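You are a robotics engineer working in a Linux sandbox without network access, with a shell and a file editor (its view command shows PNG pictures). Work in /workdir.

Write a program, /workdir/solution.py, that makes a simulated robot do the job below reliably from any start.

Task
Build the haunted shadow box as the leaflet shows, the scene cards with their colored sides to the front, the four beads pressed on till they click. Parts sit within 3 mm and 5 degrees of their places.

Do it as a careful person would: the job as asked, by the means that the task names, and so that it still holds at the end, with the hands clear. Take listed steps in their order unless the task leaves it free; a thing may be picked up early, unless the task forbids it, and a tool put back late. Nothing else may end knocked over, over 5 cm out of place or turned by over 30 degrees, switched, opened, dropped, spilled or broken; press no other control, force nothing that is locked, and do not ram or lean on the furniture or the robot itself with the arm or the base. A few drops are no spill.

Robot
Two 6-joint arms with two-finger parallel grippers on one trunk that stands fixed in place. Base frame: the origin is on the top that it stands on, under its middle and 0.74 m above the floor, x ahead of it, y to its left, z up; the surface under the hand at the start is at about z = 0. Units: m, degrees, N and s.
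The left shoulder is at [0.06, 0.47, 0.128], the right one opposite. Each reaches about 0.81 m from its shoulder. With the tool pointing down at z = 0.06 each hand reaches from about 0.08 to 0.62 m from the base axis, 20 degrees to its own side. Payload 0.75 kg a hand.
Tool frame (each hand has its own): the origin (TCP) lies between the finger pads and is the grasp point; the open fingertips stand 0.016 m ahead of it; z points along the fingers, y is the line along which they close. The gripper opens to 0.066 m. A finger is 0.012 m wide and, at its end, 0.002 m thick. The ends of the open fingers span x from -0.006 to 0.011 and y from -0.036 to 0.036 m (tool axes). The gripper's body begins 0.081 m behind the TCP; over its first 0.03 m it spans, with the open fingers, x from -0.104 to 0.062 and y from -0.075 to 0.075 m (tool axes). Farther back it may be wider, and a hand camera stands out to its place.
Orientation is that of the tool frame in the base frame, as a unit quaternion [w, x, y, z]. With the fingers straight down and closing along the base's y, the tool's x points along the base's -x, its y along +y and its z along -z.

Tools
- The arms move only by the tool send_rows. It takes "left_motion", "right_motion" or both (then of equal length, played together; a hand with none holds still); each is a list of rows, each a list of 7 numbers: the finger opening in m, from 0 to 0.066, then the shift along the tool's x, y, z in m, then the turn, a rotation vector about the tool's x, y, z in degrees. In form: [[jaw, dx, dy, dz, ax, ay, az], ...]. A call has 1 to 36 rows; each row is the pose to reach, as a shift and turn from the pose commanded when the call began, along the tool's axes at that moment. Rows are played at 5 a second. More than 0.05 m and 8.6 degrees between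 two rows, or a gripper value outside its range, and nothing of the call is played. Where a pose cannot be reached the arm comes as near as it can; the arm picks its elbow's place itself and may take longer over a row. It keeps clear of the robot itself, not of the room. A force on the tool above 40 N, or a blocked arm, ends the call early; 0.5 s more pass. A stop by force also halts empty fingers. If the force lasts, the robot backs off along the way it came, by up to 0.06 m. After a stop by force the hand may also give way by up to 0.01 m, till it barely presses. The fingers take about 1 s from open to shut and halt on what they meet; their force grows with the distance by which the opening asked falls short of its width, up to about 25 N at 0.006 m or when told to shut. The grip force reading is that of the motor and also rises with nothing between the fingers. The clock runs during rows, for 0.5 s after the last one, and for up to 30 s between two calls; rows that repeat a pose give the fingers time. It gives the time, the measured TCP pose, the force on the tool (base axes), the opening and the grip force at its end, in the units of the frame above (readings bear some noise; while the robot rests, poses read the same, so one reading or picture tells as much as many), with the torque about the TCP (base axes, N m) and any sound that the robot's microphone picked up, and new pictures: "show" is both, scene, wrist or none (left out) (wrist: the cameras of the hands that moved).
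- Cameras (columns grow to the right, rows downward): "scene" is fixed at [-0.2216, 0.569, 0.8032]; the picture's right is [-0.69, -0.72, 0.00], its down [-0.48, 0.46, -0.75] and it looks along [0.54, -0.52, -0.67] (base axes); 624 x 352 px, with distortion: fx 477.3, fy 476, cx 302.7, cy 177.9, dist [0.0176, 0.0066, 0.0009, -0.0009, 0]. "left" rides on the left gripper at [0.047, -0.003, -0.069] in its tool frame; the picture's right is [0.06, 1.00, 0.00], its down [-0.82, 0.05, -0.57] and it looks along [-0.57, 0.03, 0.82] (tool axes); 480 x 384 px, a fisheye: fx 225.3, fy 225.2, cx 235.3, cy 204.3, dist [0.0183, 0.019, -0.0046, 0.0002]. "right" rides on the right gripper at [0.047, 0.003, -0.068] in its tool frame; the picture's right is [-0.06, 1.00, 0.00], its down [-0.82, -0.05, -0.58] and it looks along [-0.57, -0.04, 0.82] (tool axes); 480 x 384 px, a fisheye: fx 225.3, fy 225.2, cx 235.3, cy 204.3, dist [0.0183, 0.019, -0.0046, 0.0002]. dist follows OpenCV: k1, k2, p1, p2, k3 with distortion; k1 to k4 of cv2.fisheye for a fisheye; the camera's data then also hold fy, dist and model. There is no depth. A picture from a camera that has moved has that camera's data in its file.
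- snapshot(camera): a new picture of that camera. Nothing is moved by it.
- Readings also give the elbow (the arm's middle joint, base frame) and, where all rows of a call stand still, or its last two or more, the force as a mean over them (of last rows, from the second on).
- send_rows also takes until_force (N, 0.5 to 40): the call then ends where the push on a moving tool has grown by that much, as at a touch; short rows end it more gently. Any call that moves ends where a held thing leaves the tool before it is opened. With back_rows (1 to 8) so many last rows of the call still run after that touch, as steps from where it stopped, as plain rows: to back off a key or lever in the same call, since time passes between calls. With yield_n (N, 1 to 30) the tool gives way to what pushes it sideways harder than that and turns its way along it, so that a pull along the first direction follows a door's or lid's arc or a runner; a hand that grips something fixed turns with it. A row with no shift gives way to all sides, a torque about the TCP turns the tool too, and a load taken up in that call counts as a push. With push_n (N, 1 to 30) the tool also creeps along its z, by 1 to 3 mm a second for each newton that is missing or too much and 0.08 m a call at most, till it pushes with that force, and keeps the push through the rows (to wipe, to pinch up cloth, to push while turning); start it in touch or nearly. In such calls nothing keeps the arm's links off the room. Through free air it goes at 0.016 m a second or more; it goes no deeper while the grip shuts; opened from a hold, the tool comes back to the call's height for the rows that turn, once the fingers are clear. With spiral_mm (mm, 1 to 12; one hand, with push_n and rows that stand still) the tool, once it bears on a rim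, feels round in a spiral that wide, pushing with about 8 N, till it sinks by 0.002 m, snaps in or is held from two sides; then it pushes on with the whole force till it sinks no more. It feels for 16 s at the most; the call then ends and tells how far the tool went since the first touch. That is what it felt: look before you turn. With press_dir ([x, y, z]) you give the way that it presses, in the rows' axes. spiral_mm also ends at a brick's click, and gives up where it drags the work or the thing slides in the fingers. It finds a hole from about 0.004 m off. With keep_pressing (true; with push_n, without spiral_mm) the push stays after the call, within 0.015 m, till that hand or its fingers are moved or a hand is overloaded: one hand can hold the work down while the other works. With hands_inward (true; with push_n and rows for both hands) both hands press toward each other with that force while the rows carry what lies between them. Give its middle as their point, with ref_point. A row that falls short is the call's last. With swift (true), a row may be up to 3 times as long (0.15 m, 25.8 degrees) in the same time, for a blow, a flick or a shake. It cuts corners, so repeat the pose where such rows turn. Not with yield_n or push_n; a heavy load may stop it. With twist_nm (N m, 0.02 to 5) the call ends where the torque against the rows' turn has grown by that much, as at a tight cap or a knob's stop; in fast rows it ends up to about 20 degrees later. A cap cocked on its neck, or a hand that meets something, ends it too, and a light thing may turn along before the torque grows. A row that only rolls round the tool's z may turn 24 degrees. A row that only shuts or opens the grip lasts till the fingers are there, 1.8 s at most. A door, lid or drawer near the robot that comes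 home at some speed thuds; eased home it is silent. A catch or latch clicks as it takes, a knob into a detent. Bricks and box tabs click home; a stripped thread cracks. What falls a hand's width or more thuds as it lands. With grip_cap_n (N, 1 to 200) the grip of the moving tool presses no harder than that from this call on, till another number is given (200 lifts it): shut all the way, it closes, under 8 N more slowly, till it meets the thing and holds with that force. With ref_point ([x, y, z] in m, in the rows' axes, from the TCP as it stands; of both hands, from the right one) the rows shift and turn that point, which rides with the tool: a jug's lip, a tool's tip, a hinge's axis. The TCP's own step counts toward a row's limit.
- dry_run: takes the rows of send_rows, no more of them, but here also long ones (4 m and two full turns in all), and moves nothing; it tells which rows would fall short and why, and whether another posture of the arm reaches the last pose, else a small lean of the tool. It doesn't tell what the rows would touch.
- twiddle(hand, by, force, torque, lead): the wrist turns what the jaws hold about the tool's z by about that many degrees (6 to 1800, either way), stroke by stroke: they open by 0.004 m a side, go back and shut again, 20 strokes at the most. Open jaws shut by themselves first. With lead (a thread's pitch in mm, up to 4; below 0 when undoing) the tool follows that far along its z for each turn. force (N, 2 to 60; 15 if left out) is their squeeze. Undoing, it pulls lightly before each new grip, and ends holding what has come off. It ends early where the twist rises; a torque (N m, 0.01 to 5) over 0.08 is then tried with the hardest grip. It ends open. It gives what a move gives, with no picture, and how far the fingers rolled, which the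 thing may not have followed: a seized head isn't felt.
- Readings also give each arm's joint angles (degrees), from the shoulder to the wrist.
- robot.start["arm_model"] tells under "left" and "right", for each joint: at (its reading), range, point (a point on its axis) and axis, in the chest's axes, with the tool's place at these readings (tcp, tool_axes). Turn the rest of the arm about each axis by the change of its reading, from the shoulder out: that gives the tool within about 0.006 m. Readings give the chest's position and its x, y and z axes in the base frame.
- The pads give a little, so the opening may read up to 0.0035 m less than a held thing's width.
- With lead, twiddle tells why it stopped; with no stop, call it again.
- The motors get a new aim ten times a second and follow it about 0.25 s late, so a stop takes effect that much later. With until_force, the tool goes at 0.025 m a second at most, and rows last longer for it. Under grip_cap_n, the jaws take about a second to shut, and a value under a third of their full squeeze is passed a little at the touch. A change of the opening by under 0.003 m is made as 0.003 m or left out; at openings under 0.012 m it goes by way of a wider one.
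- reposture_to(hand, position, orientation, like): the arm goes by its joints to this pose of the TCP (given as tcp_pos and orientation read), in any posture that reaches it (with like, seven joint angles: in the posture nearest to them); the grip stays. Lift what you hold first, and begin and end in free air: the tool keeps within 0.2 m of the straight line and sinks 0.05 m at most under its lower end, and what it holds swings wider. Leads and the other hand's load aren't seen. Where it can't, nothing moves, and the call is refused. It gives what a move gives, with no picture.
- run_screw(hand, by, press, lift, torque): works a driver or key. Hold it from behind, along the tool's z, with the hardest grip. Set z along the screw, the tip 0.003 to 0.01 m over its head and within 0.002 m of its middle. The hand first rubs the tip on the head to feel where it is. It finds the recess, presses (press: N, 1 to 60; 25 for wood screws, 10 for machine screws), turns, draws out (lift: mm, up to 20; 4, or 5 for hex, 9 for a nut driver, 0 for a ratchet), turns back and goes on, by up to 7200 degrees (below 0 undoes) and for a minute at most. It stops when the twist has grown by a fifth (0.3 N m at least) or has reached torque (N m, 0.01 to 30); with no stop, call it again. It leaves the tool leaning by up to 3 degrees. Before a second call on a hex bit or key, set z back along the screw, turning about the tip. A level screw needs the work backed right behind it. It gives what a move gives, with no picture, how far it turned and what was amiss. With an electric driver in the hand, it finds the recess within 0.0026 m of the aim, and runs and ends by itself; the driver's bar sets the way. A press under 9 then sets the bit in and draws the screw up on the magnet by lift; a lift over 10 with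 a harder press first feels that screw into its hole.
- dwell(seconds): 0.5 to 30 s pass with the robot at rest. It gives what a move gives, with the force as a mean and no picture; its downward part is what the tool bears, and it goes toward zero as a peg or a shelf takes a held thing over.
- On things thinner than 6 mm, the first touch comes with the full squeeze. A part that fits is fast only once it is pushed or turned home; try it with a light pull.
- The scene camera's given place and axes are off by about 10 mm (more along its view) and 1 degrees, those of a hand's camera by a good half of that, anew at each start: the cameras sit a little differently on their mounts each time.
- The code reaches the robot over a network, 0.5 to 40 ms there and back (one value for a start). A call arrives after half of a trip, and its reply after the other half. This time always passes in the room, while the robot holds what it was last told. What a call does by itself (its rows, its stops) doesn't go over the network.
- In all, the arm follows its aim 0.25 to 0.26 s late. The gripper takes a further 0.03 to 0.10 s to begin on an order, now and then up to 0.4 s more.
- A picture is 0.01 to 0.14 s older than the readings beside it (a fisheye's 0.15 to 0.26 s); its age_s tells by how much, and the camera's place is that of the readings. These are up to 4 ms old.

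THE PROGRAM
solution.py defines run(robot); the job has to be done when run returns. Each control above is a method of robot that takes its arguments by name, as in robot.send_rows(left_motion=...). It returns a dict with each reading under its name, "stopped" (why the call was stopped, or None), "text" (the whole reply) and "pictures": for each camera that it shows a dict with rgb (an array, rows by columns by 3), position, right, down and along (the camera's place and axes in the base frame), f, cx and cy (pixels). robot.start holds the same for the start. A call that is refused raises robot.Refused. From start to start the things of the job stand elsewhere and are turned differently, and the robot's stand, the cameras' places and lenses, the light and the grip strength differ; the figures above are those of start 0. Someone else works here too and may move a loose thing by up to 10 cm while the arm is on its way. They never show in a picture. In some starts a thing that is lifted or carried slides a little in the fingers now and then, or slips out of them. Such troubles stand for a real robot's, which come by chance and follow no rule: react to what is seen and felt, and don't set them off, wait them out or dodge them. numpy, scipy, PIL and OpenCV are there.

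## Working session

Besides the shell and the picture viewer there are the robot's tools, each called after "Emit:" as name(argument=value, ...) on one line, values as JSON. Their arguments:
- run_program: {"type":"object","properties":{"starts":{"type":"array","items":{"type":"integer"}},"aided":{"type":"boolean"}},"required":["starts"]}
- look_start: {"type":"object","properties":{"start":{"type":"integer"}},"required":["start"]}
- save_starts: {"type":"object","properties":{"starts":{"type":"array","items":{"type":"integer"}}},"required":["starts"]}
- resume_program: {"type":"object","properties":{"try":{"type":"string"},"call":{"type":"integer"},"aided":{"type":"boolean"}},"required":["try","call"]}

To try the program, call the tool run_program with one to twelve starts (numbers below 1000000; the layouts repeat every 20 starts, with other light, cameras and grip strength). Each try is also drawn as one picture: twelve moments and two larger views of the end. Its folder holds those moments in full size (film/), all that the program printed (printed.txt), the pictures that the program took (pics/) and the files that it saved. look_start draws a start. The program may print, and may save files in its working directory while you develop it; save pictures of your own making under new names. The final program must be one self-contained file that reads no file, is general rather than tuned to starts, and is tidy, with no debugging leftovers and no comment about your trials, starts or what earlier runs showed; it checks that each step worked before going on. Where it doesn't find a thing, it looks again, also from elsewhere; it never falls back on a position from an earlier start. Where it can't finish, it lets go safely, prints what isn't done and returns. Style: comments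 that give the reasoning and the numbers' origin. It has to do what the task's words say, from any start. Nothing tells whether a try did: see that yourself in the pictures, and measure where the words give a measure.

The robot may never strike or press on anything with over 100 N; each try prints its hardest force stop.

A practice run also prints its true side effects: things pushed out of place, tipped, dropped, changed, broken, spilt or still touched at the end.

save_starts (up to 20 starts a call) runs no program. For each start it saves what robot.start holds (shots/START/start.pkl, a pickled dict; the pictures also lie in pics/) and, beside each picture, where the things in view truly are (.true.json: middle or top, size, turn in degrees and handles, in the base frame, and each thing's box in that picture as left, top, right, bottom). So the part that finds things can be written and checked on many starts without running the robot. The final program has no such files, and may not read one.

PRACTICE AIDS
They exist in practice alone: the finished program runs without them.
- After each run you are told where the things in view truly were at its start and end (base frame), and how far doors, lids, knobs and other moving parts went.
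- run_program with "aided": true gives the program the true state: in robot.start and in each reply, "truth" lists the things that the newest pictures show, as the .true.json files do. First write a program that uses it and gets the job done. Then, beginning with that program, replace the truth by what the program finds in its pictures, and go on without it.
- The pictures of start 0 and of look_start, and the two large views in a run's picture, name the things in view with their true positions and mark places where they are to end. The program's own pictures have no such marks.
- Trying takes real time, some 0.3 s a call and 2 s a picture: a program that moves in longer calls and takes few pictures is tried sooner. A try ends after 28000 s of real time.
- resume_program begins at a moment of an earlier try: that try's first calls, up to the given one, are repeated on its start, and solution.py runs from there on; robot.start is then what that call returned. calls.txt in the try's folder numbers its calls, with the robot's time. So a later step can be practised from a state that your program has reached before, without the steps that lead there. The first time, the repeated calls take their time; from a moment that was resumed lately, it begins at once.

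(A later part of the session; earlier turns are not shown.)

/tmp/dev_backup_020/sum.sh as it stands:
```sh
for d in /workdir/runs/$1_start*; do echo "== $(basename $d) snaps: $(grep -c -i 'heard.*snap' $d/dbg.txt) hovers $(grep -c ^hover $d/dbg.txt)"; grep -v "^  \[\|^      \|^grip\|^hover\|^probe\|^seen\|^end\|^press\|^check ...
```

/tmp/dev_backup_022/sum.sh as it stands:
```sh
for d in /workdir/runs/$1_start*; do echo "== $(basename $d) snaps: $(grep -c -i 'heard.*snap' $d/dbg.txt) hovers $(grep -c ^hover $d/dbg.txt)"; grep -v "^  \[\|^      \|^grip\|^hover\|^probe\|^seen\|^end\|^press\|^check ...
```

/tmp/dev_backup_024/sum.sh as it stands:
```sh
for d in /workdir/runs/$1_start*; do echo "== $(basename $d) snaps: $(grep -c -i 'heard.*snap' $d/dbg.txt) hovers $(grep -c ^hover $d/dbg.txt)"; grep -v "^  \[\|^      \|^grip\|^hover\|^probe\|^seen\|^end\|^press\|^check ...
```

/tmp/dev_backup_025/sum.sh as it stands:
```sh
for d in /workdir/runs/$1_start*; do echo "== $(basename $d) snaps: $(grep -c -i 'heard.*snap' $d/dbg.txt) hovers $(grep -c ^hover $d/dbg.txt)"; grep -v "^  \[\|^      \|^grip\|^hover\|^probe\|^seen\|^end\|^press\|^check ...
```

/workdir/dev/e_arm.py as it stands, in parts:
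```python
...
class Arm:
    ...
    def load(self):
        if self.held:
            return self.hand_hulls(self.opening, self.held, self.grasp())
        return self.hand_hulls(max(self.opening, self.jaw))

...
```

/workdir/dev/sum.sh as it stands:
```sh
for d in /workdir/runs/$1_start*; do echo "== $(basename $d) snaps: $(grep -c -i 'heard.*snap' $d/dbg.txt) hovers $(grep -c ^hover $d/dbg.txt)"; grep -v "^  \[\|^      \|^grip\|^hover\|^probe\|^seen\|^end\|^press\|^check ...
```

Emit:
run_program(starts=[56,57,58,59,60,61,62,63,64,65,66,67])

```text
start 56: the program ran to its end; ended at 917 s after 417 calls; force stops 0; side effects: none; picture: runs/026_start56/film.png
truly, at the start (base frame, m): shadow box base middle [0.31, -0.041, 0.073], turned -89.0 degrees; grooved wall middle [0.261, 0.33, 0.067], turned -90.0 degrees; grooved wall middle [0.385, 0.33, 0.067], turned -90.0 degrees; white scene card middle [0.371, 0.195, 0.059], turned -90.0 degrees; green scene card middle [0.231, 0.195, 0.059], turned -90.0 degrees; black scene card middle [0.415, 0.195, 0.059], turned -90.0 degrees; purple scene card middle [0.323, 0.195, 0.059], turned -90.0 degrees; blue scene card middle [0.277, 0.195, 0.059], turned -90.0 degrees; battery candle middle [0.328, -0.393, 0.041], turned -90.0 degrees; battery candle middle [0.396, -0.393, 0.041], turned -90.0 degrees; shadow box roof middle [0.354, -0.257, 0.032], turned -90.0 degrees; ghost figure middle [0.256, -0.318, 0.032], turned -90.0 degrees; pumpkin figure middle [0.257, -0.192, 0.03], turned -90.0 degrees; cat figure middle [0.256, -0.255, 0.034], turned -90.0 degrees; bat figure middle [0.256, -0.386, 0.027], turned -90.0 degrees; cap bead middle [0.206, -0.2, 0.028], turned 90.0 degrees
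truly, at the end (base frame, m): shadow box base middle [0.31, -0.041, 0.073], turned -89.0 degrees; grooved wall middle [0.311, -0.121, 0.07], turned 90.0 degrees; grooved wall middle [0.309, 0.039, 0.07], turned -89.0 degrees; white scene card middle [0.367, 0.195, 0.059], turned -90.0 degrees; green scene card middle [0.231, 0.195, 0.059], turned -90.0 degrees; black scene card middle [0.439, 0.32, 0.021], turned -100.0 degrees; purple scene card middle [0.33, -0.04, 0.076], turned -89.0 degrees; blue scene card middle [0.349, -0.04, 0.076], turned -89.0 degrees; battery candle middle [0.387, -0.007, 0.03], turned 171.0 degrees; battery candle middle [0.388, -0.073, 0.03], turned -62.0 degrees; shadow box roof middle [0.354, -0.257, 0.032], turned -90.0 degrees; ghost figure middle [0.256, -0.318, 0.032], turned -90.0 degrees; pumpkin figure middle [0.257, -0.192, 0.03], turned -90.0 degrees; cat figure middle [0.256, -0.255, 0.034], turned -90.0 degrees; bat figure middle [0.256, -0.386, 0.027], turned -90.0 degrees; cap bead middle [0.206, -0.2, 0.028], turned 90.0 degrees

start 57: the program ran to its end; ended at 1223 s after 745 calls; force stops 0; side effects: none; picture: runs/026_start57/film.png
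truly, at the start (base frame, m): shadow box base middle [0.333, -0.021, 0.073], turned -84.0 degrees; grooved wall middle [0.261, 0.33, 0.067], turned -90.0 degrees; grooved wall middle [0.385, 0.33, 0.067], turned -90.0 degrees; white scene card middle [0.371, 0.195, 0.059], turned -90.0 degrees; green scene card middle [0.231, 0.195, 0.059], turned -90.0 degrees; black scene card middle [0.415, 0.195, 0.059], turned -90.0 degrees; purple scene card middle [0.323, 0.195, 0.059], turned -90.0 degrees; blue scene card middle [0.277, 0.195, 0.059], turned -90.0 degrees; battery candle middle [0.343, -0.407, 0.041], turned -94.0 degrees; battery candle middle [0.411, -0.413, 0.041], turned -94.0 degrees; shadow box roof middle [0.379, -0.274, 0.032], turned -94.0 degrees; ghost figure middle [0.277, -0.328, 0.032], turned -94.0 degrees; pumpkin figure middle [0.287, -0.202, 0.03], turned -94.0 degrees; cat figure middle [0.282, -0.264, 0.034], turned -94.0 degrees; bat figure middle [0.272, -0.395, 0.027], turned -94.0 degrees; cap bead middle [0.235, -0.207, 0.028], turned 86.0 degrees
truly, at the end (base frame, m): shadow box base middle [0.333, -0.021, 0.073], turned -84.0 degrees; grooved wall middle [0.341, -0.101, 0.07], turned 96.0 degrees; grooved wall middle [0.325, 0.058, 0.07], turned -84.0 degrees; white scene card middle [0.293, -0.025, 0.076], turned -84.0 degrees; green scene card middle [0.313, -0.022, 0.076], turned -84.0 degrees; black scene card middle [0.334, -0.022, 0.076], turned -84.0 degrees; purple scene card middle [0.353, -0.019, 0.076], turned -84.0 degrees; blue scene card middle [0.373, -0.018, 0.076], turned -84.0 degrees; battery candle middle [0.409, 0.018, 0.03], turned 75.0 degrees; battery candle middle [0.415, -0.045, 0.03], turned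 -47.0 degrees; shadow box roof middle [0.333, -0.021, 0.146], turned -84.0 degrees; ghost figure middle [0.244, 0.022, 0.035], turned -84.0 degrees; pumpkin figure middle [0.249, -0.029, 0.033], turned -84.0 degrees; cat figure middle [0.254, -0.081, 0.037], turned -84.0 degrees; bat figure middle [0.332, -0.021, 0.166], turned -85.0 degrees; cap bead middle [0.385, 0.064, 0.146], turned -4.0 degrees

start 58: the program ran to its end; ended at 1182 s after 738 calls; force stops 0; side effects: none; picture: runs/026_start58/film.png
truly, at the start (base frame, m): shadow box base middle [0.37, -0.064, 0.073], turned -86.0 degrees; grooved wall middle [0.31, 0.333, 0.067], turned -87.0 degrees; grooved wall middle [0.434, 0.339, 0.067], turned -87.0 degrees; white scene card middle [0.427, 0.204, 0.059], turned -87.0 degrees; green scene card middle [0.287, 0.196, 0.059], turned -87.0 degrees; black scene card middle [0.471, 0.206, 0.059], turned -87.0 degrees; purple scene card middle [0.379, 0.201, 0.059], turned -87.0 degrees; blue scene card middle [0.333, 0.199, 0.059], turned -87.0 degrees; battery candle middle [0.405, -0.428, 0.041], turned -86.0 degrees; battery candle middle [0.473, -0.424, 0.041], turned -86.0 degrees; shadow box roof middle [0.423, -0.291, 0.032], turned -86.0 degrees; ghost figure middle [0.329, -0.358, 0.032], turned -86.0 degrees; pumpkin figure middle [0.321, -0.232, 0.03], turned -86.0 degrees; cat figure middle [0.325, -0.295, 0.034], turned -86.0 degrees; bat figure middle [0.333, -0.426, 0.027], turned -86.0 degrees; cap bead middle [0.27, -0.244, 0.028], turned 94.0 degrees
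truly, at the end (base frame, m): shadow box base middle [0.37, -0.064, 0.073], turned -85.0 degrees; grooved wall middle [0.376, -0.143, 0.07], turned 94.0 degrees; grooved wall middle [0.364, 0.017, 0.07], turned -85.0 degrees; white scene card middle [0.33, -0.067, 0.076], turned -86.0 degrees; green scene card middle [0.35, -0.064, 0.076], turned -85.0 degrees; black scene card middle [0.37, -0.063, 0.076], turned -86.0 degrees; purple scene card middle [0.39, -0.061, 0.076], turned -86.0 degrees; blue scene card middle [0.409, -0.059, 0.076], turned -85.0 degrees; battery candle middle [0.446, -0.027, 0.03], turned 174.0 degrees; battery candle middle [0.452, -0.088, 0.03], turned -165.0 degrees; shadow box roof middle [0.369, -0.064, 0.146], turned -85.0 degrees; ghost figure middle [0.281, -0.019, 0.035], turned -85.0 degrees; pumpkin figure middle [0.285, -0.07, 0.033], turned -85.0 degrees; cat figure middle [0.289, -0.122, 0.037], turned -85.0 degrees; bat figure middle [0.369, -0.064, 0.166], turned -85.0 degrees; cap bead middle [0.423, 0.021, 0.146], turned 161.0 degrees

start 59: the program ran to its end; ended at 1058 s after 641 calls; force stops 0; side effects: none; picture: runs/026_start59/film.png
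truly, at the start (base frame, m): shadow box base middle [0.297, -0.06, 0.073], turned -88.0 degrees; grooved wall middle [0.261, 0.33, 0.067], turned -90.0 degrees; grooved wall middle [0.385, 0.33, 0.067], turned -90.0 degrees; white scene card middle [0.371, 0.195, 0.059], turned -90.0 degrees; green scene card middle [0.231, 0.195, 0.059], turned -90.0 degrees; black scene card middle [0.415, 0.195, 0.059], turned -90.0 degrees; purple scene card middle [0.323, 0.195, 0.059], turned -90.0 degrees; blue scene card middle [0.277, 0.195, 0.059], turned -90.0 degrees; battery candle middle [0.35, -0.419, 0.041], turned -85.0 degrees; battery candle middle [0.418, -0.414, 0.041], turned -85.0 degrees; shadow box roof middle [0.365, -0.281, 0.032], turned -85.0 degrees; ghost figure middle [0.272, -0.35, 0.032], turned -85.0 degrees; pumpkin figure middle [0.262, -0.224, 0.03], turned -85.0 degrees; cat figure middle [0.267, -0.287, 0.034], turned -85.0 degrees; bat figure middle [0.277, -0.418, 0.027], turned -85.0 degrees; cap bead middle [0.212, -0.237, 0.028], turned 95.0 degrees
truly, at the end (base frame, m): shadow box base middle [0.297, -0.06, 0.073], turned -88.0 degrees; grooved wall middle [0.3, -0.14, 0.07], turned 92.0 degrees; grooved wall middle [0.295, 0.02, 0.07], turned -88.0 degrees; white scene card middle [0.258, -0.061, 0.076], turned -88.0 degrees; green scene card middle [0.277, -0.059, 0.076], turned -88.0 degrees; black scene card middle [0.297, -0.059, 0.076], turned -88.0 degrees; purple scene card middle [0.317, -0.06, 0.076], turned -88.0 degrees; blue scene card middle [0.337, -0.058, 0.076], turned -88.0 degrees; battery candle middle [0.375, -0.025, 0.03], turned -130.0 degrees; battery candle middle [0.376, -0.091, 0.03], turned -59.0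 degrees; shadow box roof middle [0.298, -0.059, 0.146], turned -88.0 degrees; ghost figure middle [0.211, -0.011, 0.035], turned -89.0 degrees; pumpkin figure middle [0.212, -0.062, 0.033], turned -88.0 degrees; cat figure middle [0.213, -0.114, 0.037], turned -88.0 degrees; bat figure middle [0.298, -0.059, 0.166], turned -88.0 degrees; cap bead middle [0.355, 0.022, 0.146], turned -148.0 degrees

start 60: the program ran to its end; ended at 1096 s after 680 calls; force stops 0; side effects: none; picture: runs/026_start60/film.png
truly, at the start (base frame, m): shadow box base middle [0.336, -0.047, 0.073], turned -86.0 degrees; grooved wall middle [0.261, 0.33, 0.067], turned -90.0 degrees; grooved wall middle [0.385, 0.33, 0.067], turned -90.0 degrees; white scene card middle [0.371, 0.195, 0.059], turned -90.0 degrees; green scene card middle [0.231, 0.195, 0.059], turned -90.0 degrees; black scene card middle [0.415, 0.195, 0.059], turned -90.0 degrees; purple scene card middle [0.323, 0.195, 0.059], turned -90.0 degrees; blue scene card middle [0.277, 0.195, 0.059], turned -90.0 degrees; battery candle middle [0.365, -0.415, 0.041], turned -82.0 degrees; battery candle middle [0.432, -0.406, 0.041], turned -82.0 degrees; shadow box roof middle [0.372, -0.277, 0.032], turned -82.0 degrees; ghost figure middle [0.283, -0.351, 0.032], turned -82.0 degrees; pumpkin figure middle [0.266, -0.226, 0.03], turned -82.0 degrees; cat figure middle [0.275, -0.288, 0.034], turned -82.0 degrees; bat figure middle [0.292, -0.418, 0.027], turned -82.0 degrees; cap bead middle [0.217, -0.242, 0.028], turned 98.0 degrees
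truly, at the end (base frame, m): shadow box base middle [0.336, -0.047, 0.073], turned -86.0 degrees; grooved wall middle [0.341, -0.127, 0.07], turned 94.0 degrees; grooved wall middle [0.331, 0.033, 0.07], turned -86.0 degrees; white scene card middle [0.295, -0.049, 0.076], turned -86.0 degrees; green scene card middle [0.316, -0.048, 0.076], turned -86.0 degrees; black scene card middle [0.336, -0.047, 0.076], turned -86.0 degrees; purple scene card middle [0.355, -0.045, 0.076], turned -86.0 degrees; blue scene card middle [0.376, -0.045, 0.076], turned -86.0 degrees; battery candle middle [0.413, -0.009, 0.03], turned -142.0 degrees; battery candle middle [0.416, -0.075, 0.03], turned -56.0 degrees; shadow box roof middle [0.336, -0.047, 0.146], turned -86.0 degrees; ghost figure middle [0.248, -0.001, 0.035], turned -86.0 degrees; pumpkin figure middle [0.251, -0.052, 0.033], turned -86.0 degrees; cat figure middle [0.255, -0.104, 0.037], turned -86.0 degrees; bat figure middle [0.336, -0.048, 0.166], turned -86.0 degrees; cap bead middle [0.391, 0.037, 0.146], turned -146.0 degrees

start 61: the program ran to its end; ended at 1112 s after 659 calls; force stops 0; side effects: none; picture: runs/026_start61/film.png
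truly, at the start (base frame, m): shadow box base middle [0.34, -0.028, 0.073], turned -97.0 degrees; grooved wall middle [0.24, 0.332, 0.067], turned -82.0 degrees; grooved wall middle [0.363, 0.349, 0.067], turned -82.0 degrees; white scene card middle [0.368, 0.213, 0.059], turned -82.0 degrees; green scene card middle [0.23, 0.194, 0.059], turned -82.0 degrees; black scene card middle [0.412, 0.22, 0.059], turned -82.0 degrees; purple scene card middle [0.321, 0.207, 0.059], turned -82.0 degrees; blue scene card middle [0.275, 0.2, 0.059], turned -82.0 degrees; battery candle middle [0.363, -0.426, 0.041], turned -82.0 degrees; battery candle middle [0.431, -0.416, 0.041], turned -82.0 degrees; shadow box roof middle [0.37, -0.288, 0.032], turned -82.0 degrees; ghost figure middle [0.282, -0.362, 0.032], turned -82.0 degrees; pumpkin figure middle [0.264, -0.237, 0.03], turned -82.0 degrees; cat figure middle [0.273, -0.299, 0.034], turned -82.0 degrees; bat figure middle [0.291, -0.429, 0.027], turned -82.0 degrees; cap bead middle [0.215, -0.253, 0.028], turned 98.0 degrees
truly, at the end (base frame, m): shadow box base middle [0.34, -0.028, 0.073], turned -97.0 degrees; grooved wall middle [0.331, -0.107, 0.07], turned 83.0 degrees; grooved wall middle [0.35, 0.052, 0.07], turned -97.0 degrees; white scene card middle [0.301, -0.022, 0.076], turned -97.0 degrees; green scene card middle [0.321, -0.024, 0.076], turned -97.0 degrees; black scene card middle [0.34, -0.028, 0.076], turned -97.0 degrees; purple scene card middle [0.36, -0.029, 0.076], turned -97.0 degrees; blue scene card middle [0.38, -0.033, 0.076], turned -97.0 degrees; battery candle middle [0.423, -0.005, 0.03], turned 163.0 degrees; battery candle middle [0.416, -0.069, 0.03], turned 14.0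 degrees; shadow box roof middle [0.34, -0.027, 0.146], turned -97.0 degrees; ghost figure middle [0.262, 0.034, 0.035], turned -97.0 degrees; pumpkin figure middle [0.256, -0.018, 0.033], turned -97.0 degrees; cat figure middle [0.25, -0.069, 0.037], turned -97.0 degrees; bat figure middle [0.34, -0.027, 0.166], turned -97.0 degrees; cap bead middle [0.409, 0.045, 0.146], turned -15.0 degrees

start 62: the program ran to its end; ended at 974 s after 599 calls; force stops 0; side effects: none; picture: runs/026_start62/film.png
truly, at the start (base frame, m): shadow box base middle [0.288, -0.036, 0.073], turned -91.0 degrees; grooved wall middle [0.261, 0.345, 0.067], turned -90.0 degrees; grooved wall middle [0.385, 0.345, 0.067], turned -90.0 degrees; white scene card middle [0.371, 0.21, 0.059], turned -90.0 degrees; green scene card middle [0.231, 0.21, 0.059], turned -90.0 degrees; black scene card middle [0.415, 0.21, 0.059], turned -90.0 degrees; purple scene card middle [0.323, 0.21, 0.059], turned -90.0 degrees; blue scene card middle [0.277, 0.21, 0.059], turned -90.0 degrees; battery candle middle [0.335, -0.422, 0.041], turned -91.0 degrees; battery candle middle [0.403, -0.424, 0.041], turned -91.0 degrees; shadow box roof middle [0.364, -0.287, 0.032], turned -91.0 degrees; ghost figure middle [0.265, -0.346, 0.032], turned -91.0 degrees; pumpkin figure middle [0.268, -0.22, 0.03], turned -91.0 degrees; cat figure middle [0.266, -0.283, 0.034], turned -91.0 degrees; bat figure middle [0.263, -0.414, 0.027], turned -91.0 degrees; cap bead middle [0.216, -0.227, 0.028], turned 89.0 degrees
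truly, at the end (base frame, m): shadow box base middle [0.289, -0.036, 0.073], turned -91.0 degrees; grooved wall middle [0.287, -0.116, 0.07], turned 89.0 degrees; grooved wall middle [0.289, 0.044, 0.07], turned -91.0 degrees; white scene card middle [0.248, -0.035, 0.076], turned -91.0 degrees; green scene card middle [0.268, -0.035, 0.076], turned -91.0 degrees; black scene card middle [0.288, -0.036, 0.076], turned -91.0 degrees; purple scene card middle [0.308, -0.037, 0.076], turned -91.0 degrees; blue scene card middle [0.329, -0.036, 0.076], turned -91.0 degrees; battery candle middle [0.368, -0.007, 0.03], turned -158.0 degrees; battery candle middle [0.366, -0.068, 0.03], turned -62.0 degrees; shadow box roof middle [0.288, -0.036, 0.146], turned -91.0 degrees; ghost figure middle [0.204, 0.017, 0.035], turned -91.0 degrees; pumpkin figure middle [0.204, -0.035, 0.033], turned -90.0 degrees; cat figure middle [0.203, -0.087, 0.037], turned -91.0 degrees; bat figure middle [0.288, -0.037, 0.166], turned -91.0 degrees; cap bead middle [0.35, 0.043, 0.146], turned -10.0 degrees

start 63: the program ran to its end; ended at 1109 s after 673 calls; force stops 0; side effects: none; picture: runs/026_start63/film.png
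truly, at the start (base frame, m): shadow box base middle [0.292, -0.031, 0.073], turned -82.0 degrees; grooved wall middle [0.261, 0.33, 0.067], turned -90.0 degrees; grooved wall middle [0.385, 0.33, 0.067], turned -90.0 degrees; white scene card middle [0.371, 0.195, 0.059], turned -90.0 degrees; green scene card middle [0.231, 0.195, 0.059], turned -90.0 degrees; black scene card middle [0.415, 0.195, 0.059], turned -90.0 degrees; purple scene card middle [0.323, 0.195, 0.059], turned -90.0 degrees; blue scene card middle [0.277, 0.195, 0.059], turned -90.0 degrees; battery candle middle [0.336, -0.4, 0.041], turned -93.0 degrees; battery candle middle [0.404, -0.403, 0.041], turned -93.0 degrees; shadow box roof middle [0.369, -0.265, 0.032], turned -93.0 degrees; ghost figure middle [0.268, -0.322, 0.032], turned -93.0 degrees; pumpkin figure middle [0.274, -0.196, 0.03], turned -93.0 degrees; cat figure middle [0.271, -0.258, 0.034], turned -93.0 degrees; bat figure middle [0.265, -0.389, 0.027], turned -93.0 degrees; cap bead middle [0.223, -0.202, 0.028], turned 87.0 degrees
truly, at the end (base frame, m): shadow box base middle [0.292, -0.031, 0.073], turned -82.0 degrees; grooved wall middle [0.303, -0.111, 0.07], turned 98.0 degrees; grooved wall middle [0.281, 0.048, 0.07], turned -82.0 degrees; white scene card middle [0.252, -0.036, 0.076], turned -82.0 degrees; blue scene card middle [0.331, -0.025, 0.076], turned -82.0 degrees; battery candle middle [0.366, 0.012, 0.03], turned 178.0 degrees; battery candle middle [0.374, -0.054, 0.03], turned -52.0 degrees; shadow box roof middle [0.291, -0.031, 0.146], turned -82.0 degrees; ghost figure middle [0.201, 0.008, 0.035], turned -83.0 degrees; pumpkin figure middle [0.208, -0.042, 0.033], turned -82.0 degrees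; cat figure middle [0.214, -0.094, 0.037], turned -82.0 degrees; bat figure middle [0.291, -0.032, 0.166], turned -82.0 degrees; cap bead middle [0.34, 0.056, 0.146], turned -2.0 degrees; cap bead middle [0.362, -0.103, 0.146], turned -63.0 degrees; cap bead middle [0.222, 0.04, 0.146], turned -122.0 degrees; cap bead middle [0.243, -0.119, 0.146], turned -3.0 degrees

start 64: the program ran to its end; ended at 956 s after 606 calls; force stops 0; side effects: none; picture: runs/026_start64/film.png
truly, at the start (base frame, m): shadow box base middle [0.382, -0.024, 0.073], turned -79.0 degrees; grooved wall middle [0.312, 0.343, 0.067], turned -91.0 degrees; grooved wall middle [0.436, 0.341, 0.067], turned -91.0 degrees; white scene card middle [0.42, 0.206, 0.059], turned -91.0 degrees; green scene card middle [0.28, 0.209, 0.059], turned -91.0 degrees; black scene card middle [0.464, 0.205, 0.059], turned -91.0 degrees; purple scene card middle [0.372, 0.207, 0.059], turned -91.0 degrees; blue scene card middle [0.326, 0.208, 0.059], turned -91.0 degrees; battery candle middle [0.409, -0.398, 0.041], turned -86.0 degrees; battery candle middle [0.477, -0.393, 0.041], turned -86.0 degrees; shadow box roof middle [0.426, -0.26, 0.032], turned -86.0 degrees; ghost figure middle [0.332, -0.328, 0.032], turned -86.0 degrees; pumpkin figure middle [0.324, -0.202, 0.03], turned -86.0 degrees; cat figure middle [0.328, -0.265, 0.034], turned -86.0 degrees; bat figure middle [0.337, -0.396, 0.027], turned -86.0 degrees; cap bead middle [0.274, -0.214, 0.028], turned 94.0 degrees
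truly, at the end (base frame, m): shadow box base middle [0.382, -0.024, 0.073], turned -79.0 degrees; grooved wall middle [0.398, -0.102, 0.07], turned 101.0 degrees; grooved wall middle [0.366, 0.055, 0.07], turned -79.0 degrees; white scene card middle [0.343, -0.033, 0.076], turned -79.0 degrees; green scene card middle [0.363, -0.028, 0.076], turned -79.0 degrees; black scene card middle [0.382, -0.023, 0.076], turned -79.0 degrees; purple scene card middle [0.402, -0.019, 0.076], turned -79.0 degrees; blue scene card middle [0.421, -0.016, 0.076], turned -79.0 degrees; battery candle middle [0.453, 0.022, 0.03], turned 52.0 degrees; battery candle middle [0.467, -0.038, 0.03], turned 171.0 degrees; shadow box roof middle [0.383, -0.023, 0.146], turned -79.0 degrees; ghost figure middle [0.289, 0.011, 0.035], turned -79.0 degrees; pumpkin figure middle [0.299, -0.041, 0.033], turned -78.0 degrees; cat figure middle [0.309, -0.091, 0.037], turned -78.0 degrees; bat figure middle [0.383, -0.023, 0.166], turned -79.0 degrees; cap bead middle [0.426, 0.067, 0.146], turned 162.0 degrees

start 65: the program ran to its end; ended at 947 s after 607 calls; force stops 0; side effects: none; picture: runs/026_start65/film.png
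truly, at the start (base frame, m): shadow box base middle [0.293, -0.034, 0.073], turned -89.0 degrees; grooved wall middle [0.261, 0.33, 0.067], turned -90.0 degrees; grooved wall middle [0.385, 0.33, 0.067], turned -90.0 degrees; white scene card middle [0.371, 0.195, 0.059], turned -90.0 degrees; green scene card middle [0.231, 0.195, 0.059], turned -90.0 degrees; black scene card middle [0.415, 0.195, 0.059], turned -90.0 degrees; purple scene card middle [0.323, 0.195, 0.059], turned -90.0 degrees; blue scene card middle [0.277, 0.195, 0.059], turned -90.0 degrees; battery candle middle [0.319, -0.422, 0.041], turned -98.0 degrees; battery candle middle [0.386, -0.432, 0.041], turned -98.0 degrees; shadow box roof middle [0.365, -0.291, 0.032], turned -98.0 degrees; ghost figure middle [0.259, -0.338, 0.032], turned -98.0 degrees; pumpkin figure middle [0.277, -0.213, 0.03], turned -98.0 degrees; cat figure middle [0.268, -0.275, 0.034], turned -98.0 degrees; bat figure middle [0.249, -0.405, 0.027], turned -98.0 degrees; cap bead middle [0.226, -0.214, 0.028], turned 82.0 degrees
truly, at the end (base frame, m): shadow box base middle [0.293, -0.034, 0.073], turned -89.0 degrees; grooved wall middle [0.294, -0.114, 0.07], turned 91.0 degrees; grooved wall middle [0.292, 0.046, 0.07], turned -89.0 degrees; white scene card middle [0.253, -0.035, 0.076], turned -89.0 degrees; green scene card middle [0.273, -0.035, 0.076], turned -89.0 degrees; black scene card middle [0.293, -0.034, 0.076], turned -89.0 degrees; purple scene card middle [0.313, -0.034, 0.076], turned -89.0 degrees; blue scene card middle [0.333, -0.033, 0.076], turned -89.0 degrees; battery candle middle [0.371, -0.001, 0.03], turned 170.0 degrees; battery candle middle [0.372, -0.064, 0.03], turned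 -61.0 degrees; shadow box roof middle [0.293, -0.034, 0.146], turned -89.0 degrees; ghost figure middle [0.208, 0.017, 0.035], turned -89.0 degrees; pumpkin figure middle [0.208, -0.035, 0.033], turned -89.0 degrees; cat figure middle [0.209, -0.087, 0.037], turned -90.0 degrees; bat figure middle [0.293, -0.034, 0.166], turned -89.0 degrees; cap bead middle [0.352, 0.046, 0.146], turned -29.0 degrees

start 66: the program ran to its end; ended at 1367 s after 792 calls; force stops 0; side effects: none; picture: runs/026_start66/film.png
truly, at the start (base frame, m): shadow box base middle [0.296, -0.038, 0.073], turned -94.0 degrees; grooved wall middle [0.276, 0.334, 0.067], turned -96.0 degrees; grooved wall middle [0.4, 0.321, 0.067], turned -96.0 degrees; white scene card middle [0.371, 0.188, 0.059], turned -96.0 degrees; green scene card middle [0.232, 0.203, 0.059], turned -96.0 degrees; black scene card middle [0.415, 0.184, 0.059], turned -96.0 degrees; purple scene card middle [0.324, 0.193, 0.059], turned -96.0 degrees; blue scene card middle [0.278, 0.198, 0.059], turned -96.0 degrees; battery candle middle [0.357, -0.4, 0.041], turned -89.0 degrees; battery candle middle [0.425, -0.398, 0.041], turned -89.0 degrees; shadow box roof middle [0.38, -0.263, 0.032], turned -89.0 degrees; ghost figure middle [0.283, -0.327, 0.032], turned -89.0 degrees; pumpkin figure middle [0.28, -0.2, 0.03], turned -89.0 degrees; cat figure middle [0.282, -0.263, 0.034], turned -89.0 degrees; bat figure middle [0.284, -0.394, 0.027], turned -89.0 degrees; cap bead middle [0.23, -0.21, 0.028], turned 91.0 degrees
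truly, at the end (base frame, m): shadow box base middle [0.296, -0.038, 0.073], turned -94.0 degrees; grooved wall middle [0.291, -0.118, 0.07], turned 86.0 degrees; grooved wall middle [0.302, 0.042, 0.07], turned -94.0 degrees; white scene card middle [0.257, -0.034, 0.076], turned -94.0 degrees; green scene card middle [0.276, -0.038, 0.076], turned -94.0 degrees; black scene card middle [0.296, -0.038, 0.076], turned -94.0 degrees; purple scene card middle [0.316, -0.039, 0.076], turned -94.0 degrees; blue scene card middle [0.336, -0.04, 0.076], turned -94.0 degrees; battery candle middle [0.377, -0.012, 0.03], turned -134.0 degrees; battery candle middle [0.372, -0.077, 0.03], turned -64.0 degrees; shadow box roof middle [0.296, -0.038, 0.146], turned -94.0 degrees; ghost figure middle [0.215, 0.02, 0.035], turned -94.0 degrees; pumpkin figure middle [0.211, -0.032, 0.033], turned -94.0 degrees; cat figure middle [0.207, -0.083, 0.037], turned -94.0 degrees; bat figure middle [0.297, -0.038, 0.166], turned -94.0 degrees; cap bead middle [0.362, 0.037, 0.146], turned -13.0 degrees

start 67: the program ran to its end; ended at 967 s after 596 calls; force stops 0; side effects: none; picture: runs/026_start67/film.png
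truly, at the start (base frame, m): shadow box base middle [0.289, -0.033, 0.073], turned -87.0 degrees; grooved wall middle [0.276, 0.337, 0.067], turned -96.0 degrees; grooved wall middle [0.399, 0.323, 0.067], turned -96.0 degrees; white scene card middle [0.37, 0.19, 0.059], turned -96.0 degrees; green scene card middle [0.231, 0.206, 0.059], turned -96.0 degrees; black scene card middle [0.414, 0.185, 0.059], turned -96.0 degrees; purple scene card middle [0.322, 0.196, 0.059], turned -96.0 degrees; blue scene card middle [0.277, 0.201, 0.059], turned -96.0 degrees; battery candle middle [0.351, -0.407, 0.041], turned -87.0 degrees; battery candle middle [0.419, -0.403, 0.041], turned -87.0 degrees; shadow box roof middle [0.369, -0.27, 0.032], turned -87.0 degrees; ghost figure middle [0.275, -0.337, 0.032], turned -87.0 degrees; pumpkin figure middle [0.267, -0.211, 0.03], turned -87.0 degrees; cat figure middle [0.271, -0.274, 0.034], turned -87.0 degrees; bat figure middle [0.279, -0.404, 0.027], turned -87.0 degrees; cap bead middle [0.217, -0.223, 0.028], turned 93.0 degrees
truly, at the end (base frame, m): shadow box base middle [0.289, -0.033, 0.073], turned -87.0 degrees; grooved wall middle [0.293, -0.112, 0.07], turned 93.0 degrees; grooved wall middle [0.285, 0.047, 0.07], turned -87.0 degrees; white scene card middle [0.249, -0.034, 0.076], turned -87.0 degrees; green scene card middle [0.269, -0.034, 0.076], turned -87.0 degrees; black scene card middle [0.289, -0.032, 0.076], turned -87.0 degrees; purple scene card middle [0.309, -0.032, 0.076], turned -87.0 degrees; blue scene card middle [0.329, -0.03, 0.076], turned -87.0 degrees; battery candle middle [0.367, 0.003, 0.03], turned 172.0 degrees; battery candle middle [0.371, -0.059, 0.03], turned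 -57.0 degrees; shadow box roof middle [0.289, -0.032, 0.146], turned -87.0 degrees; ghost figure middle [0.202, 0.014, 0.035], turned -87.0 degrees; pumpkin figure middle [0.204, -0.037, 0.033], turned -87.0 degrees; cat figure middle [0.207, -0.089, 0.037], turned -87.0 degrees; bat figure middle [0.289, -0.032, 0.166], turned -87.0 degrees; cap bead middle [0.345, 0.05, 0.146], turned -167.0 degrees
```

```bash
cd /workdir && sh dev/sum.sh 026 30 | grep -v "^STEP hand_over\|^calls"
```

```text
== 026_start56 snaps: 0 hovers 6
[221] send_rows: stopped in row 5 (left hand): the held thing left the tool; the commanded pose is now the measured one | left joints allow a turn abo
black card: the left arm stopped in row 5 (left hand): the held thing left the tool; the commanded pose is now the measured one
STEP find black card [223] pic 72  
STEP pick black card [238] pic 78 [] [446. 258.  20.]
STEP drag black card [238] pic 78  
STEP find black card [243] pic 78  
STEP pick black card [255] pic 84 [] [432. 264.  20.]
STEP drag black card [255] pic 84  
STEP find black card [260] pic 84  
STEP pick black card [272] pic 90 [] [428. 267.  20.]
STEP drag black card [272] pic 90  
STEP find black card [277] pic 90  
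STEP pick black card [289] pic 96 [] [431. 295.  20.]
STEP drag black card [289] pic 96  
STEP find black card [295] pic 96  
STEP pick black card [307] pic 102 [] [431. 311.  20.]
STEP drag black card [307] pic 102  
STEP find black card [312] pic 102  
STEP pick black card [324] pic 108 [] [434. 318.  20.]
STEP drag black card [324] pic 108  
STEP find black card [329] pic 108  
STEP pick black card [341] pic 114 [] [434. 318.  20.]
STEP drag black card [341] pic 114  
STEP find black card [346] pic 114  
STEP pick black card [358] pic 120 [] [435. 319.  20.]
STEP drag black card [358] pic 120  
STEP find black card [363] pic 120  
STEP pick black card [375] pic 126 [] [435. 320.  20.]
STEP drag black card [375] pic 126  
== 026_start57 snaps: 4 hovers 19
black card: the black card has slid in the fingers
roof: the fingers missed the roof
roof: the roof is not where it was
STEP find roof [339] pic 107  
STEP pick roof [352] pic 113 [] [ 360. -333.   32.]
[361] send_rows: stopped in row 7 (right hand): the held thing left the tool; the commanded pose is now the measured one | right joints allow a turn a
roof: the right arm stopped in row 7 (right hand): the held thing left the tool; the commanded pose is now the measured one
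STEP find roof [363] pic 114  
STEP pick roof [376] pic 120 [] [ 408. -335.   32.]
roof: the roof has slid in the fingers
The shadow box is built.
== 026_start58 snaps: 4 hovers 19
ghost: the ghost is not where it was
STEP find ghost [587] pic 159  
STEP pick ghost [600] pic 165 [] [ 323. -357.   32.]
ghost: the ghost is not seen in the fingers
The shadow box is built.
== 026_start59 snaps: 4 hovers 21
The shadow box is built.
== 026_start60 snaps: 4 hovers 25
candle: the candle is not where it was
STEP find candle [28] pic 13  
STEP pick candle [41] pic 19 [] [ 329. -404.   42.]
wall: the wall has slid in the fingers
wall: the wall has caught on the way in
STEP examine right [158] pic 51  
ghost: the ghost is not seen in the fingers
The shadow box is built.
== 026_start61 snaps: 4 hovers 19
white card: the white card has slid in the fingers
pumpkin: the pumpkin has slid in the fingers
The shadow box is built.
== 026_start62 snaps: 4 hovers 19
candle: the candle is not where it was
STEP find candle [28] pic 13  
STEP pick candle [41] pic 19 [] [ 292. -401.   41.]
The shadow box is built.
== 026_start63 snaps: 4 hovers 18
blue card: the blue card has slid in the fingers
pumpkin: the pumpkin has slid in the fingers
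[611] send_rows: stopped in row 6 (right hand): the held thing left the tool; the commanded pose is now the measured one | right joints allow a turn a
bat: the right arm stopped in row 6 (right hand): the held thing left the tool; the commanded pose is now the measured one
STEP find bat [613] pic 188  
STEP pick bat [628] pic 194 [] [ 269. -280.   21.]
The shadow box is built.
== 026_start64 snaps: 4 hovers 21
candle: the candle is not where it was
STEP find candle [58] pic 21  
STEP pick candle [77] pic 30 [] [ 482. -387.   42.]
The shadow box is built.
== 026_start65 snaps: 4 hovers 20
The shadow box is built.
== 026_start66 snaps: 4 hovers 21
white card: the white card has slid in the fingers
ghost: the ghost has slid in the fingers
ghost: the ghost has slid in the fingers
STEP examine right [569] pic 176  
ghost: the ghost has slid in the fingers
ghost: the ghost is not seen in the fingers
ghost: the ghost is not seen in the fingers
STEP examine right [643] pic 202  
ghost: the ghost is not seen in the fingers
ghost: the ghost is not seen in the fingers
STEP examine right [669] pic 212  
The shadow box is built.
== 026_start67 snaps: 4 hovers 20
purple card: the purple card has slid in the fingers
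ghost: the ghost has slid in the fingers
bat: the bat has slid in the fingers
The shadow box is built.
```

View /workdir/runs/026_start56/film.png

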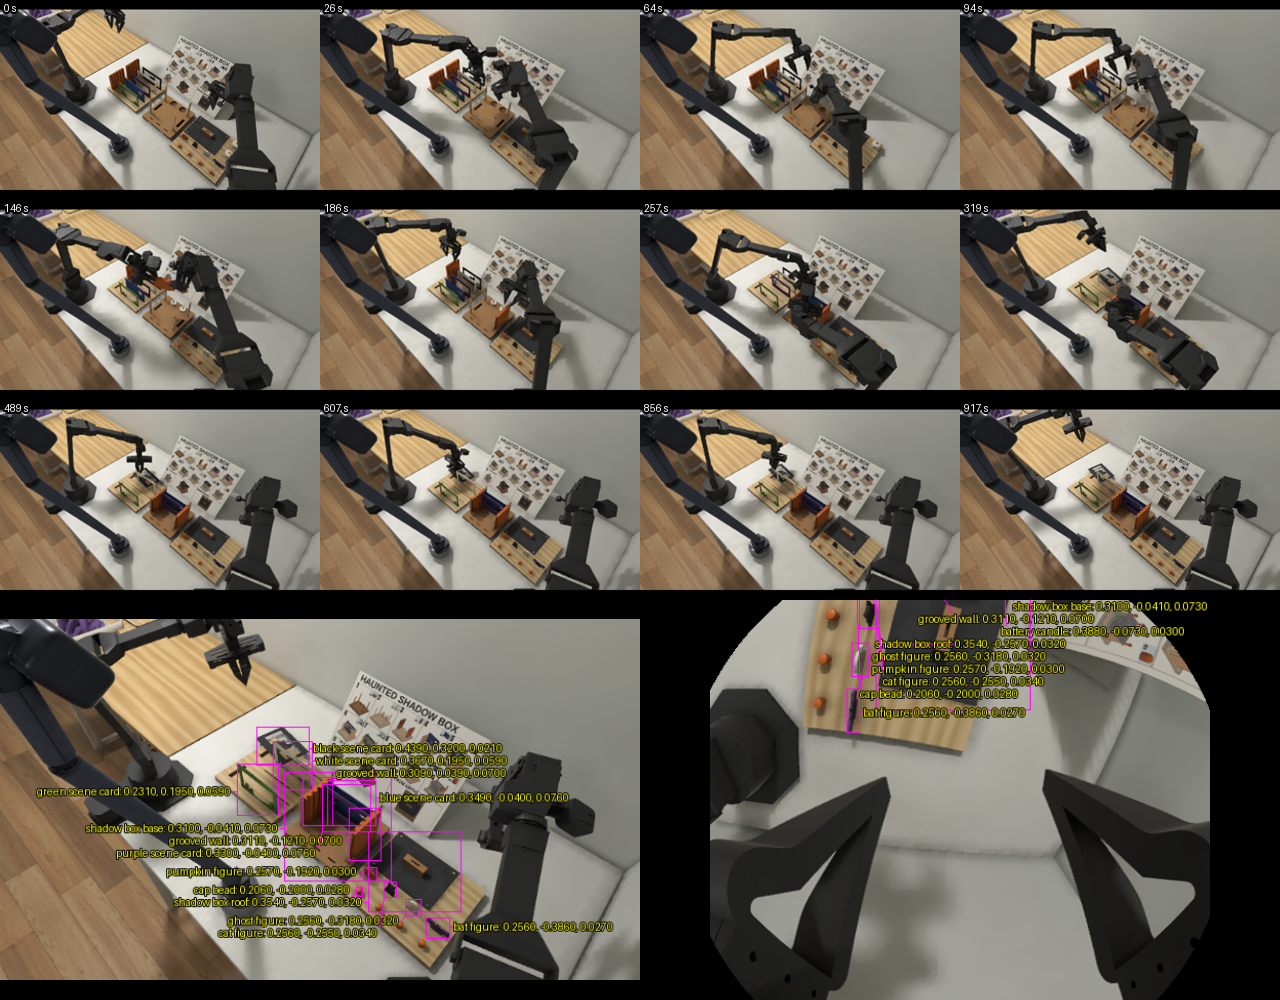

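```bash
cd /workdir && for f in runs/0{1,2}*_start*/dbg.txt runs/020_*/printed.txt; do grep -H "^[a-z ]*: .*held thing left the tool" $f | sed 's/runs.//; s/.dbg.txt//; s/.printed.txt//; s/; the commanded.*//; s/(.*//' ; done | cut -c1-90; echo; ls -d runs/0*_start* | sed 's/_start.*//; s/runs.//' | uniq -c | tr '\n' ' '
```

```text
018_start10:ghost: the right arm stopped in row 5 
023_start6:wall: the left arm stopped in row 6 
023_start7:cat: the right arm stopped in row 7 
023_start7:cat: the right arm stopped in row 8 
025_start15:wall: the left arm stopped in row 7 
026_start56:black card: the left arm stopped in row 5 
026_start57:roof: the right arm stopped in row 7 
026_start63:bat: the right arm stopped in row 6 
020_start35:cat: the right arm stopped in row 7 

      1 002       1 003       1 004       1 005       2 006       1 007       4 008       2 009       2 010       1 011       4 012       6 013       1 014       1 015       1 016       1 017      12 018      12 019      12 020       2 021       4 022       8 023      12 024       8 025      12 026 
```

```bash
cd /workdir && sed -n '/===== black card/,/STEP drag/p' runs/026_start56/dbg.txt | cut -c1-200 | head -60; grep -l "DROP.*card" runs/*/dbg.txt
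```

```text
===== black card
STEP pick black card [213] pic 71  
  [214] t=309.6 left rows 31 at [411.3 255.1 168.2] err [-0.22  0.14 -0.17] rot 0.07 F [-0.9 -0.5  1.2] jaw 65.5 
  [215] fit pics [71] rack:0.76/75 green card:0.91/68 white card:0.33/80 black card:1.00/24
       palm [-0.11 -0.3   0.4   0.03 -0.04  0.01] +- [1.98 1.96 0.75 0.09 0.08 0.2 ]
  [216] t=311.7 left rows 5 at [412.9 243.9 135.4] err [0.8  0.71 0.21] rot 0.29 F [ 0.7 -0.1  1.6] jaw 14.0 
  [217] t=312.6 left rows 1 at [412.2 242.9 135.7] err [ 0.09 -0.34  0.12] rot 0.08 F [ 1.3 -0.7 -0.5] jaw 14.0 
  [218] t=314.3 left rows 5 at [412.3 235.2 113.2] err [0.24 0.53 1.54] rot 0.42 F [0.2 0.3 1.6] jaw 14.0 
grip black card 2.0 3.0 25.0
  [220] t=317.4 left rows 6 at [412.3 235.4 135.2] err [-0.44  0.69  0.44] rot 0.5 F [ 0.1  0.7 -1.5] jaw 2.0 contact
[221] send_rows: stopped in row 5 (left hand): the held thing left the tool; the commanded pose is now the measured one | left joints allow a turn about the tool's z of: [300.0, -40.0] stopped in row 
black card: the left arm stopped in row 5 (left hand): the held thing left the tool; the commanded pose is now the measured one
  [223] t=323.7 left rows 15 at [416.7 237.4 169. ] err [ 2.67 -1.32  8.66] rot 1.42 F [0.7 0.3 2. ] jaw 0.0 contact
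STEP find black card [223] pic 72  
  [225] t=328.9 right rows 19 at [ 352.3 -361.1  286. ] err [0.38 0.02 0.92] rot 0.52 F [ 1.1  0.2 -1.8] jaw 65.9 
  [227] t=332.1 left rows 8 at [350.9 337.6 213.8] err [ 1.55 -0.3   0.81] rot 0.46 F [ 3.1 -0.9  1.2] jaw 65.9 
  [228] fit pics [72] base:0.88/196 candle:0.74/19 candle:0.76/17 wall:1.00/47 wall:0.84/92 blue card:1.00/11 purple card:0.68/34 rack:0.59/81 green card:1.00/59 white card:0.49/84 tray:0.78/23 roof:0
       palm [-0.25 -0.01  0.24  0.05  0.03  0.02] +- [1.6  1.82 1.62 0.15 0.05 0.15]
  [229] t=336.7 left rows 18 at [350.4 147.6 244.2] err [-0.21 -1.35  0.33] rot 0.4 F [-3.6  5.3 -3.6] jaw 65.9 
  [230] fit pics [73] base:0.93/44 candle:0.56/9 candle:0.50/2 wall:0.97/30 blue card:1.00/1 rack:0.42/48 green card:1.00/54 white card:0.21/82
  [231] t=339.1 left rows 7 at [282.7 157.8 212.1] err [-0.02 -0.66  0.19] rot 0.19 F [ 2.6 -3.9  1.6] jaw 65.9 
  [232] fit pics [74] base:0.98/41 wall:0.78/63 blue card:1.00/10 purple card:1.00/14 rack:0.51/49 green card:0.92/48 white card:0.79/85
       palm [ 0.26 -0.13 -0.03  0.05  0.08  0.02] +- [1.51 1.94 0.88 0.12 0.07 0.19]
  [233] t=341.9 left rows 8 at [407.9 211.  150.7] err [-0.55 -0.46 -0.23] rot 0.34 F [-2.9  3.  -1.5] jaw 65.9 
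  [234] fit pics [75] base:0.90/10 rack:0.33/45 white card:0.29/87
       palm [ 0.51  0.45 -0.05 -0.02 -0.03 -0.05] +- [1.7  2.2  0.52 0.1  0.08 0.21]
  [235] t=346.1 left rows 16 at [457.8 312.4 120.9] err [0.31 0.27 1.05] rot 0.17 F [-0.8  0.4  0.8] jaw 65.9 
  [236] fit pics [76] base:0.80/123 candle:0.70/27 candle:0.77/26 wall:0.95/66 wall:0.56/59 purple card:0.67/3 rack:0.73/37 white card:0.18/84 tray:1.00/9 roof:0.79/28
       palm [-0.27  0.02 -0.21 -0.03 -0.03  0.07] +- [2.2  1.49 1.46 0.05 0.16 0.16]
  [237] t=351.3 left rows 21 at [452.5 208.3 152.5] err [-0.57  0.09 -2.01] rot 0.23 F [-3.6  3.  -0.5] jaw 65.9 
  [238] fit pics [77] base:0.77/111 candle:0.74/27 candle:0.81/27 wall:0.54/24 wall:0.86/58 blue card:1.00/11 purple card:0.29/14 rack:0.60/50 green card:1.00/32 white card:0.32/72 tray:0.88/8 roof:0.
dbg [442. 224.  27.] 0.69 [26 99 29 21] [446. 258.  20.] [ 1.    0.01 -0.02]
STEP pick black card [238] pic 78 [] [446. 258.  20.]
STEP drag black card [238] pic 78  
```

```bash
cd /workdir && cat dev/t_crop.py; python3 - <<'E'
import pickle,cv2,numpy as np
L=pickle.load(open('/workdir/runs/026_start56/log.pkl','rb'))
ims=[cv2.resize(L[i]['rgb'][::-1,::-1,::-1],None,fx=1.3,fy=1.3,interpolation=cv2.INTER_CUBIC) for i in (75,77,9,56)]
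cv2.imwrite('/workdir/v/a.png',np.vstack([np.hstack(ims[:2]),np.hstack(ims[2:])]))
E
```

```text
"""crop fit pictures round a part: t_crop.py "[(run,[pics],k)]" half_mm cols px [raw]"""
import sys,pickle,glob
A=sys.argv[:];del sys.argv[1:]
from t_hold import *
ims=[];half,cols,px=float(A[2]),int(A[3]),int(A[4])
for run,pics,k in eval(A[1]):
    L=pickle.load(open(f'../runs/{run}/log.pkl','rb'))
    for i in pics:
        v=load([L[i]])[0];part=w.parts[k];P=apply(part.world(),part.middle);c=v.pixels(P[None])[0];d=norm(v.camera.world()[:3,3]-P);r=half*v.focal[0]/d;s=px/2/r
        im=cv2.warpAffine(L[i]['rgb'],np.array([[-s,0,px/2+s*c[0]],[0,-s,px/2+s*c[1]]]),(px,px),flags=cv2.INTER_CUBIC);im=np.clip((im/255.)**.6*290,0,255).astype(np.uint8)
        for n,col in ((part,(0,255,0)),(w.base,(0,255,255))):
            for p in Outline(v,n,w.scene).place()[1]: cv2.circle(im,tuple(np.int32((c-p)*s+px/2)),1,col,-1)
        cv2.putText(im,f"{run[-7:]} {i} {L[i]['hand']} d{d:.0f}",(5,15),0,.5,(255,255,0),1);ims.append(im)
while len(ims)%cols: ims.append(ims[0]*0)
cv2.imwrite('/workdir/v/a.png',np.vstack([np.hstack(ims[i:i+cols]) for i in range(0,len(ims),cols)])[:,:,::-1])
```

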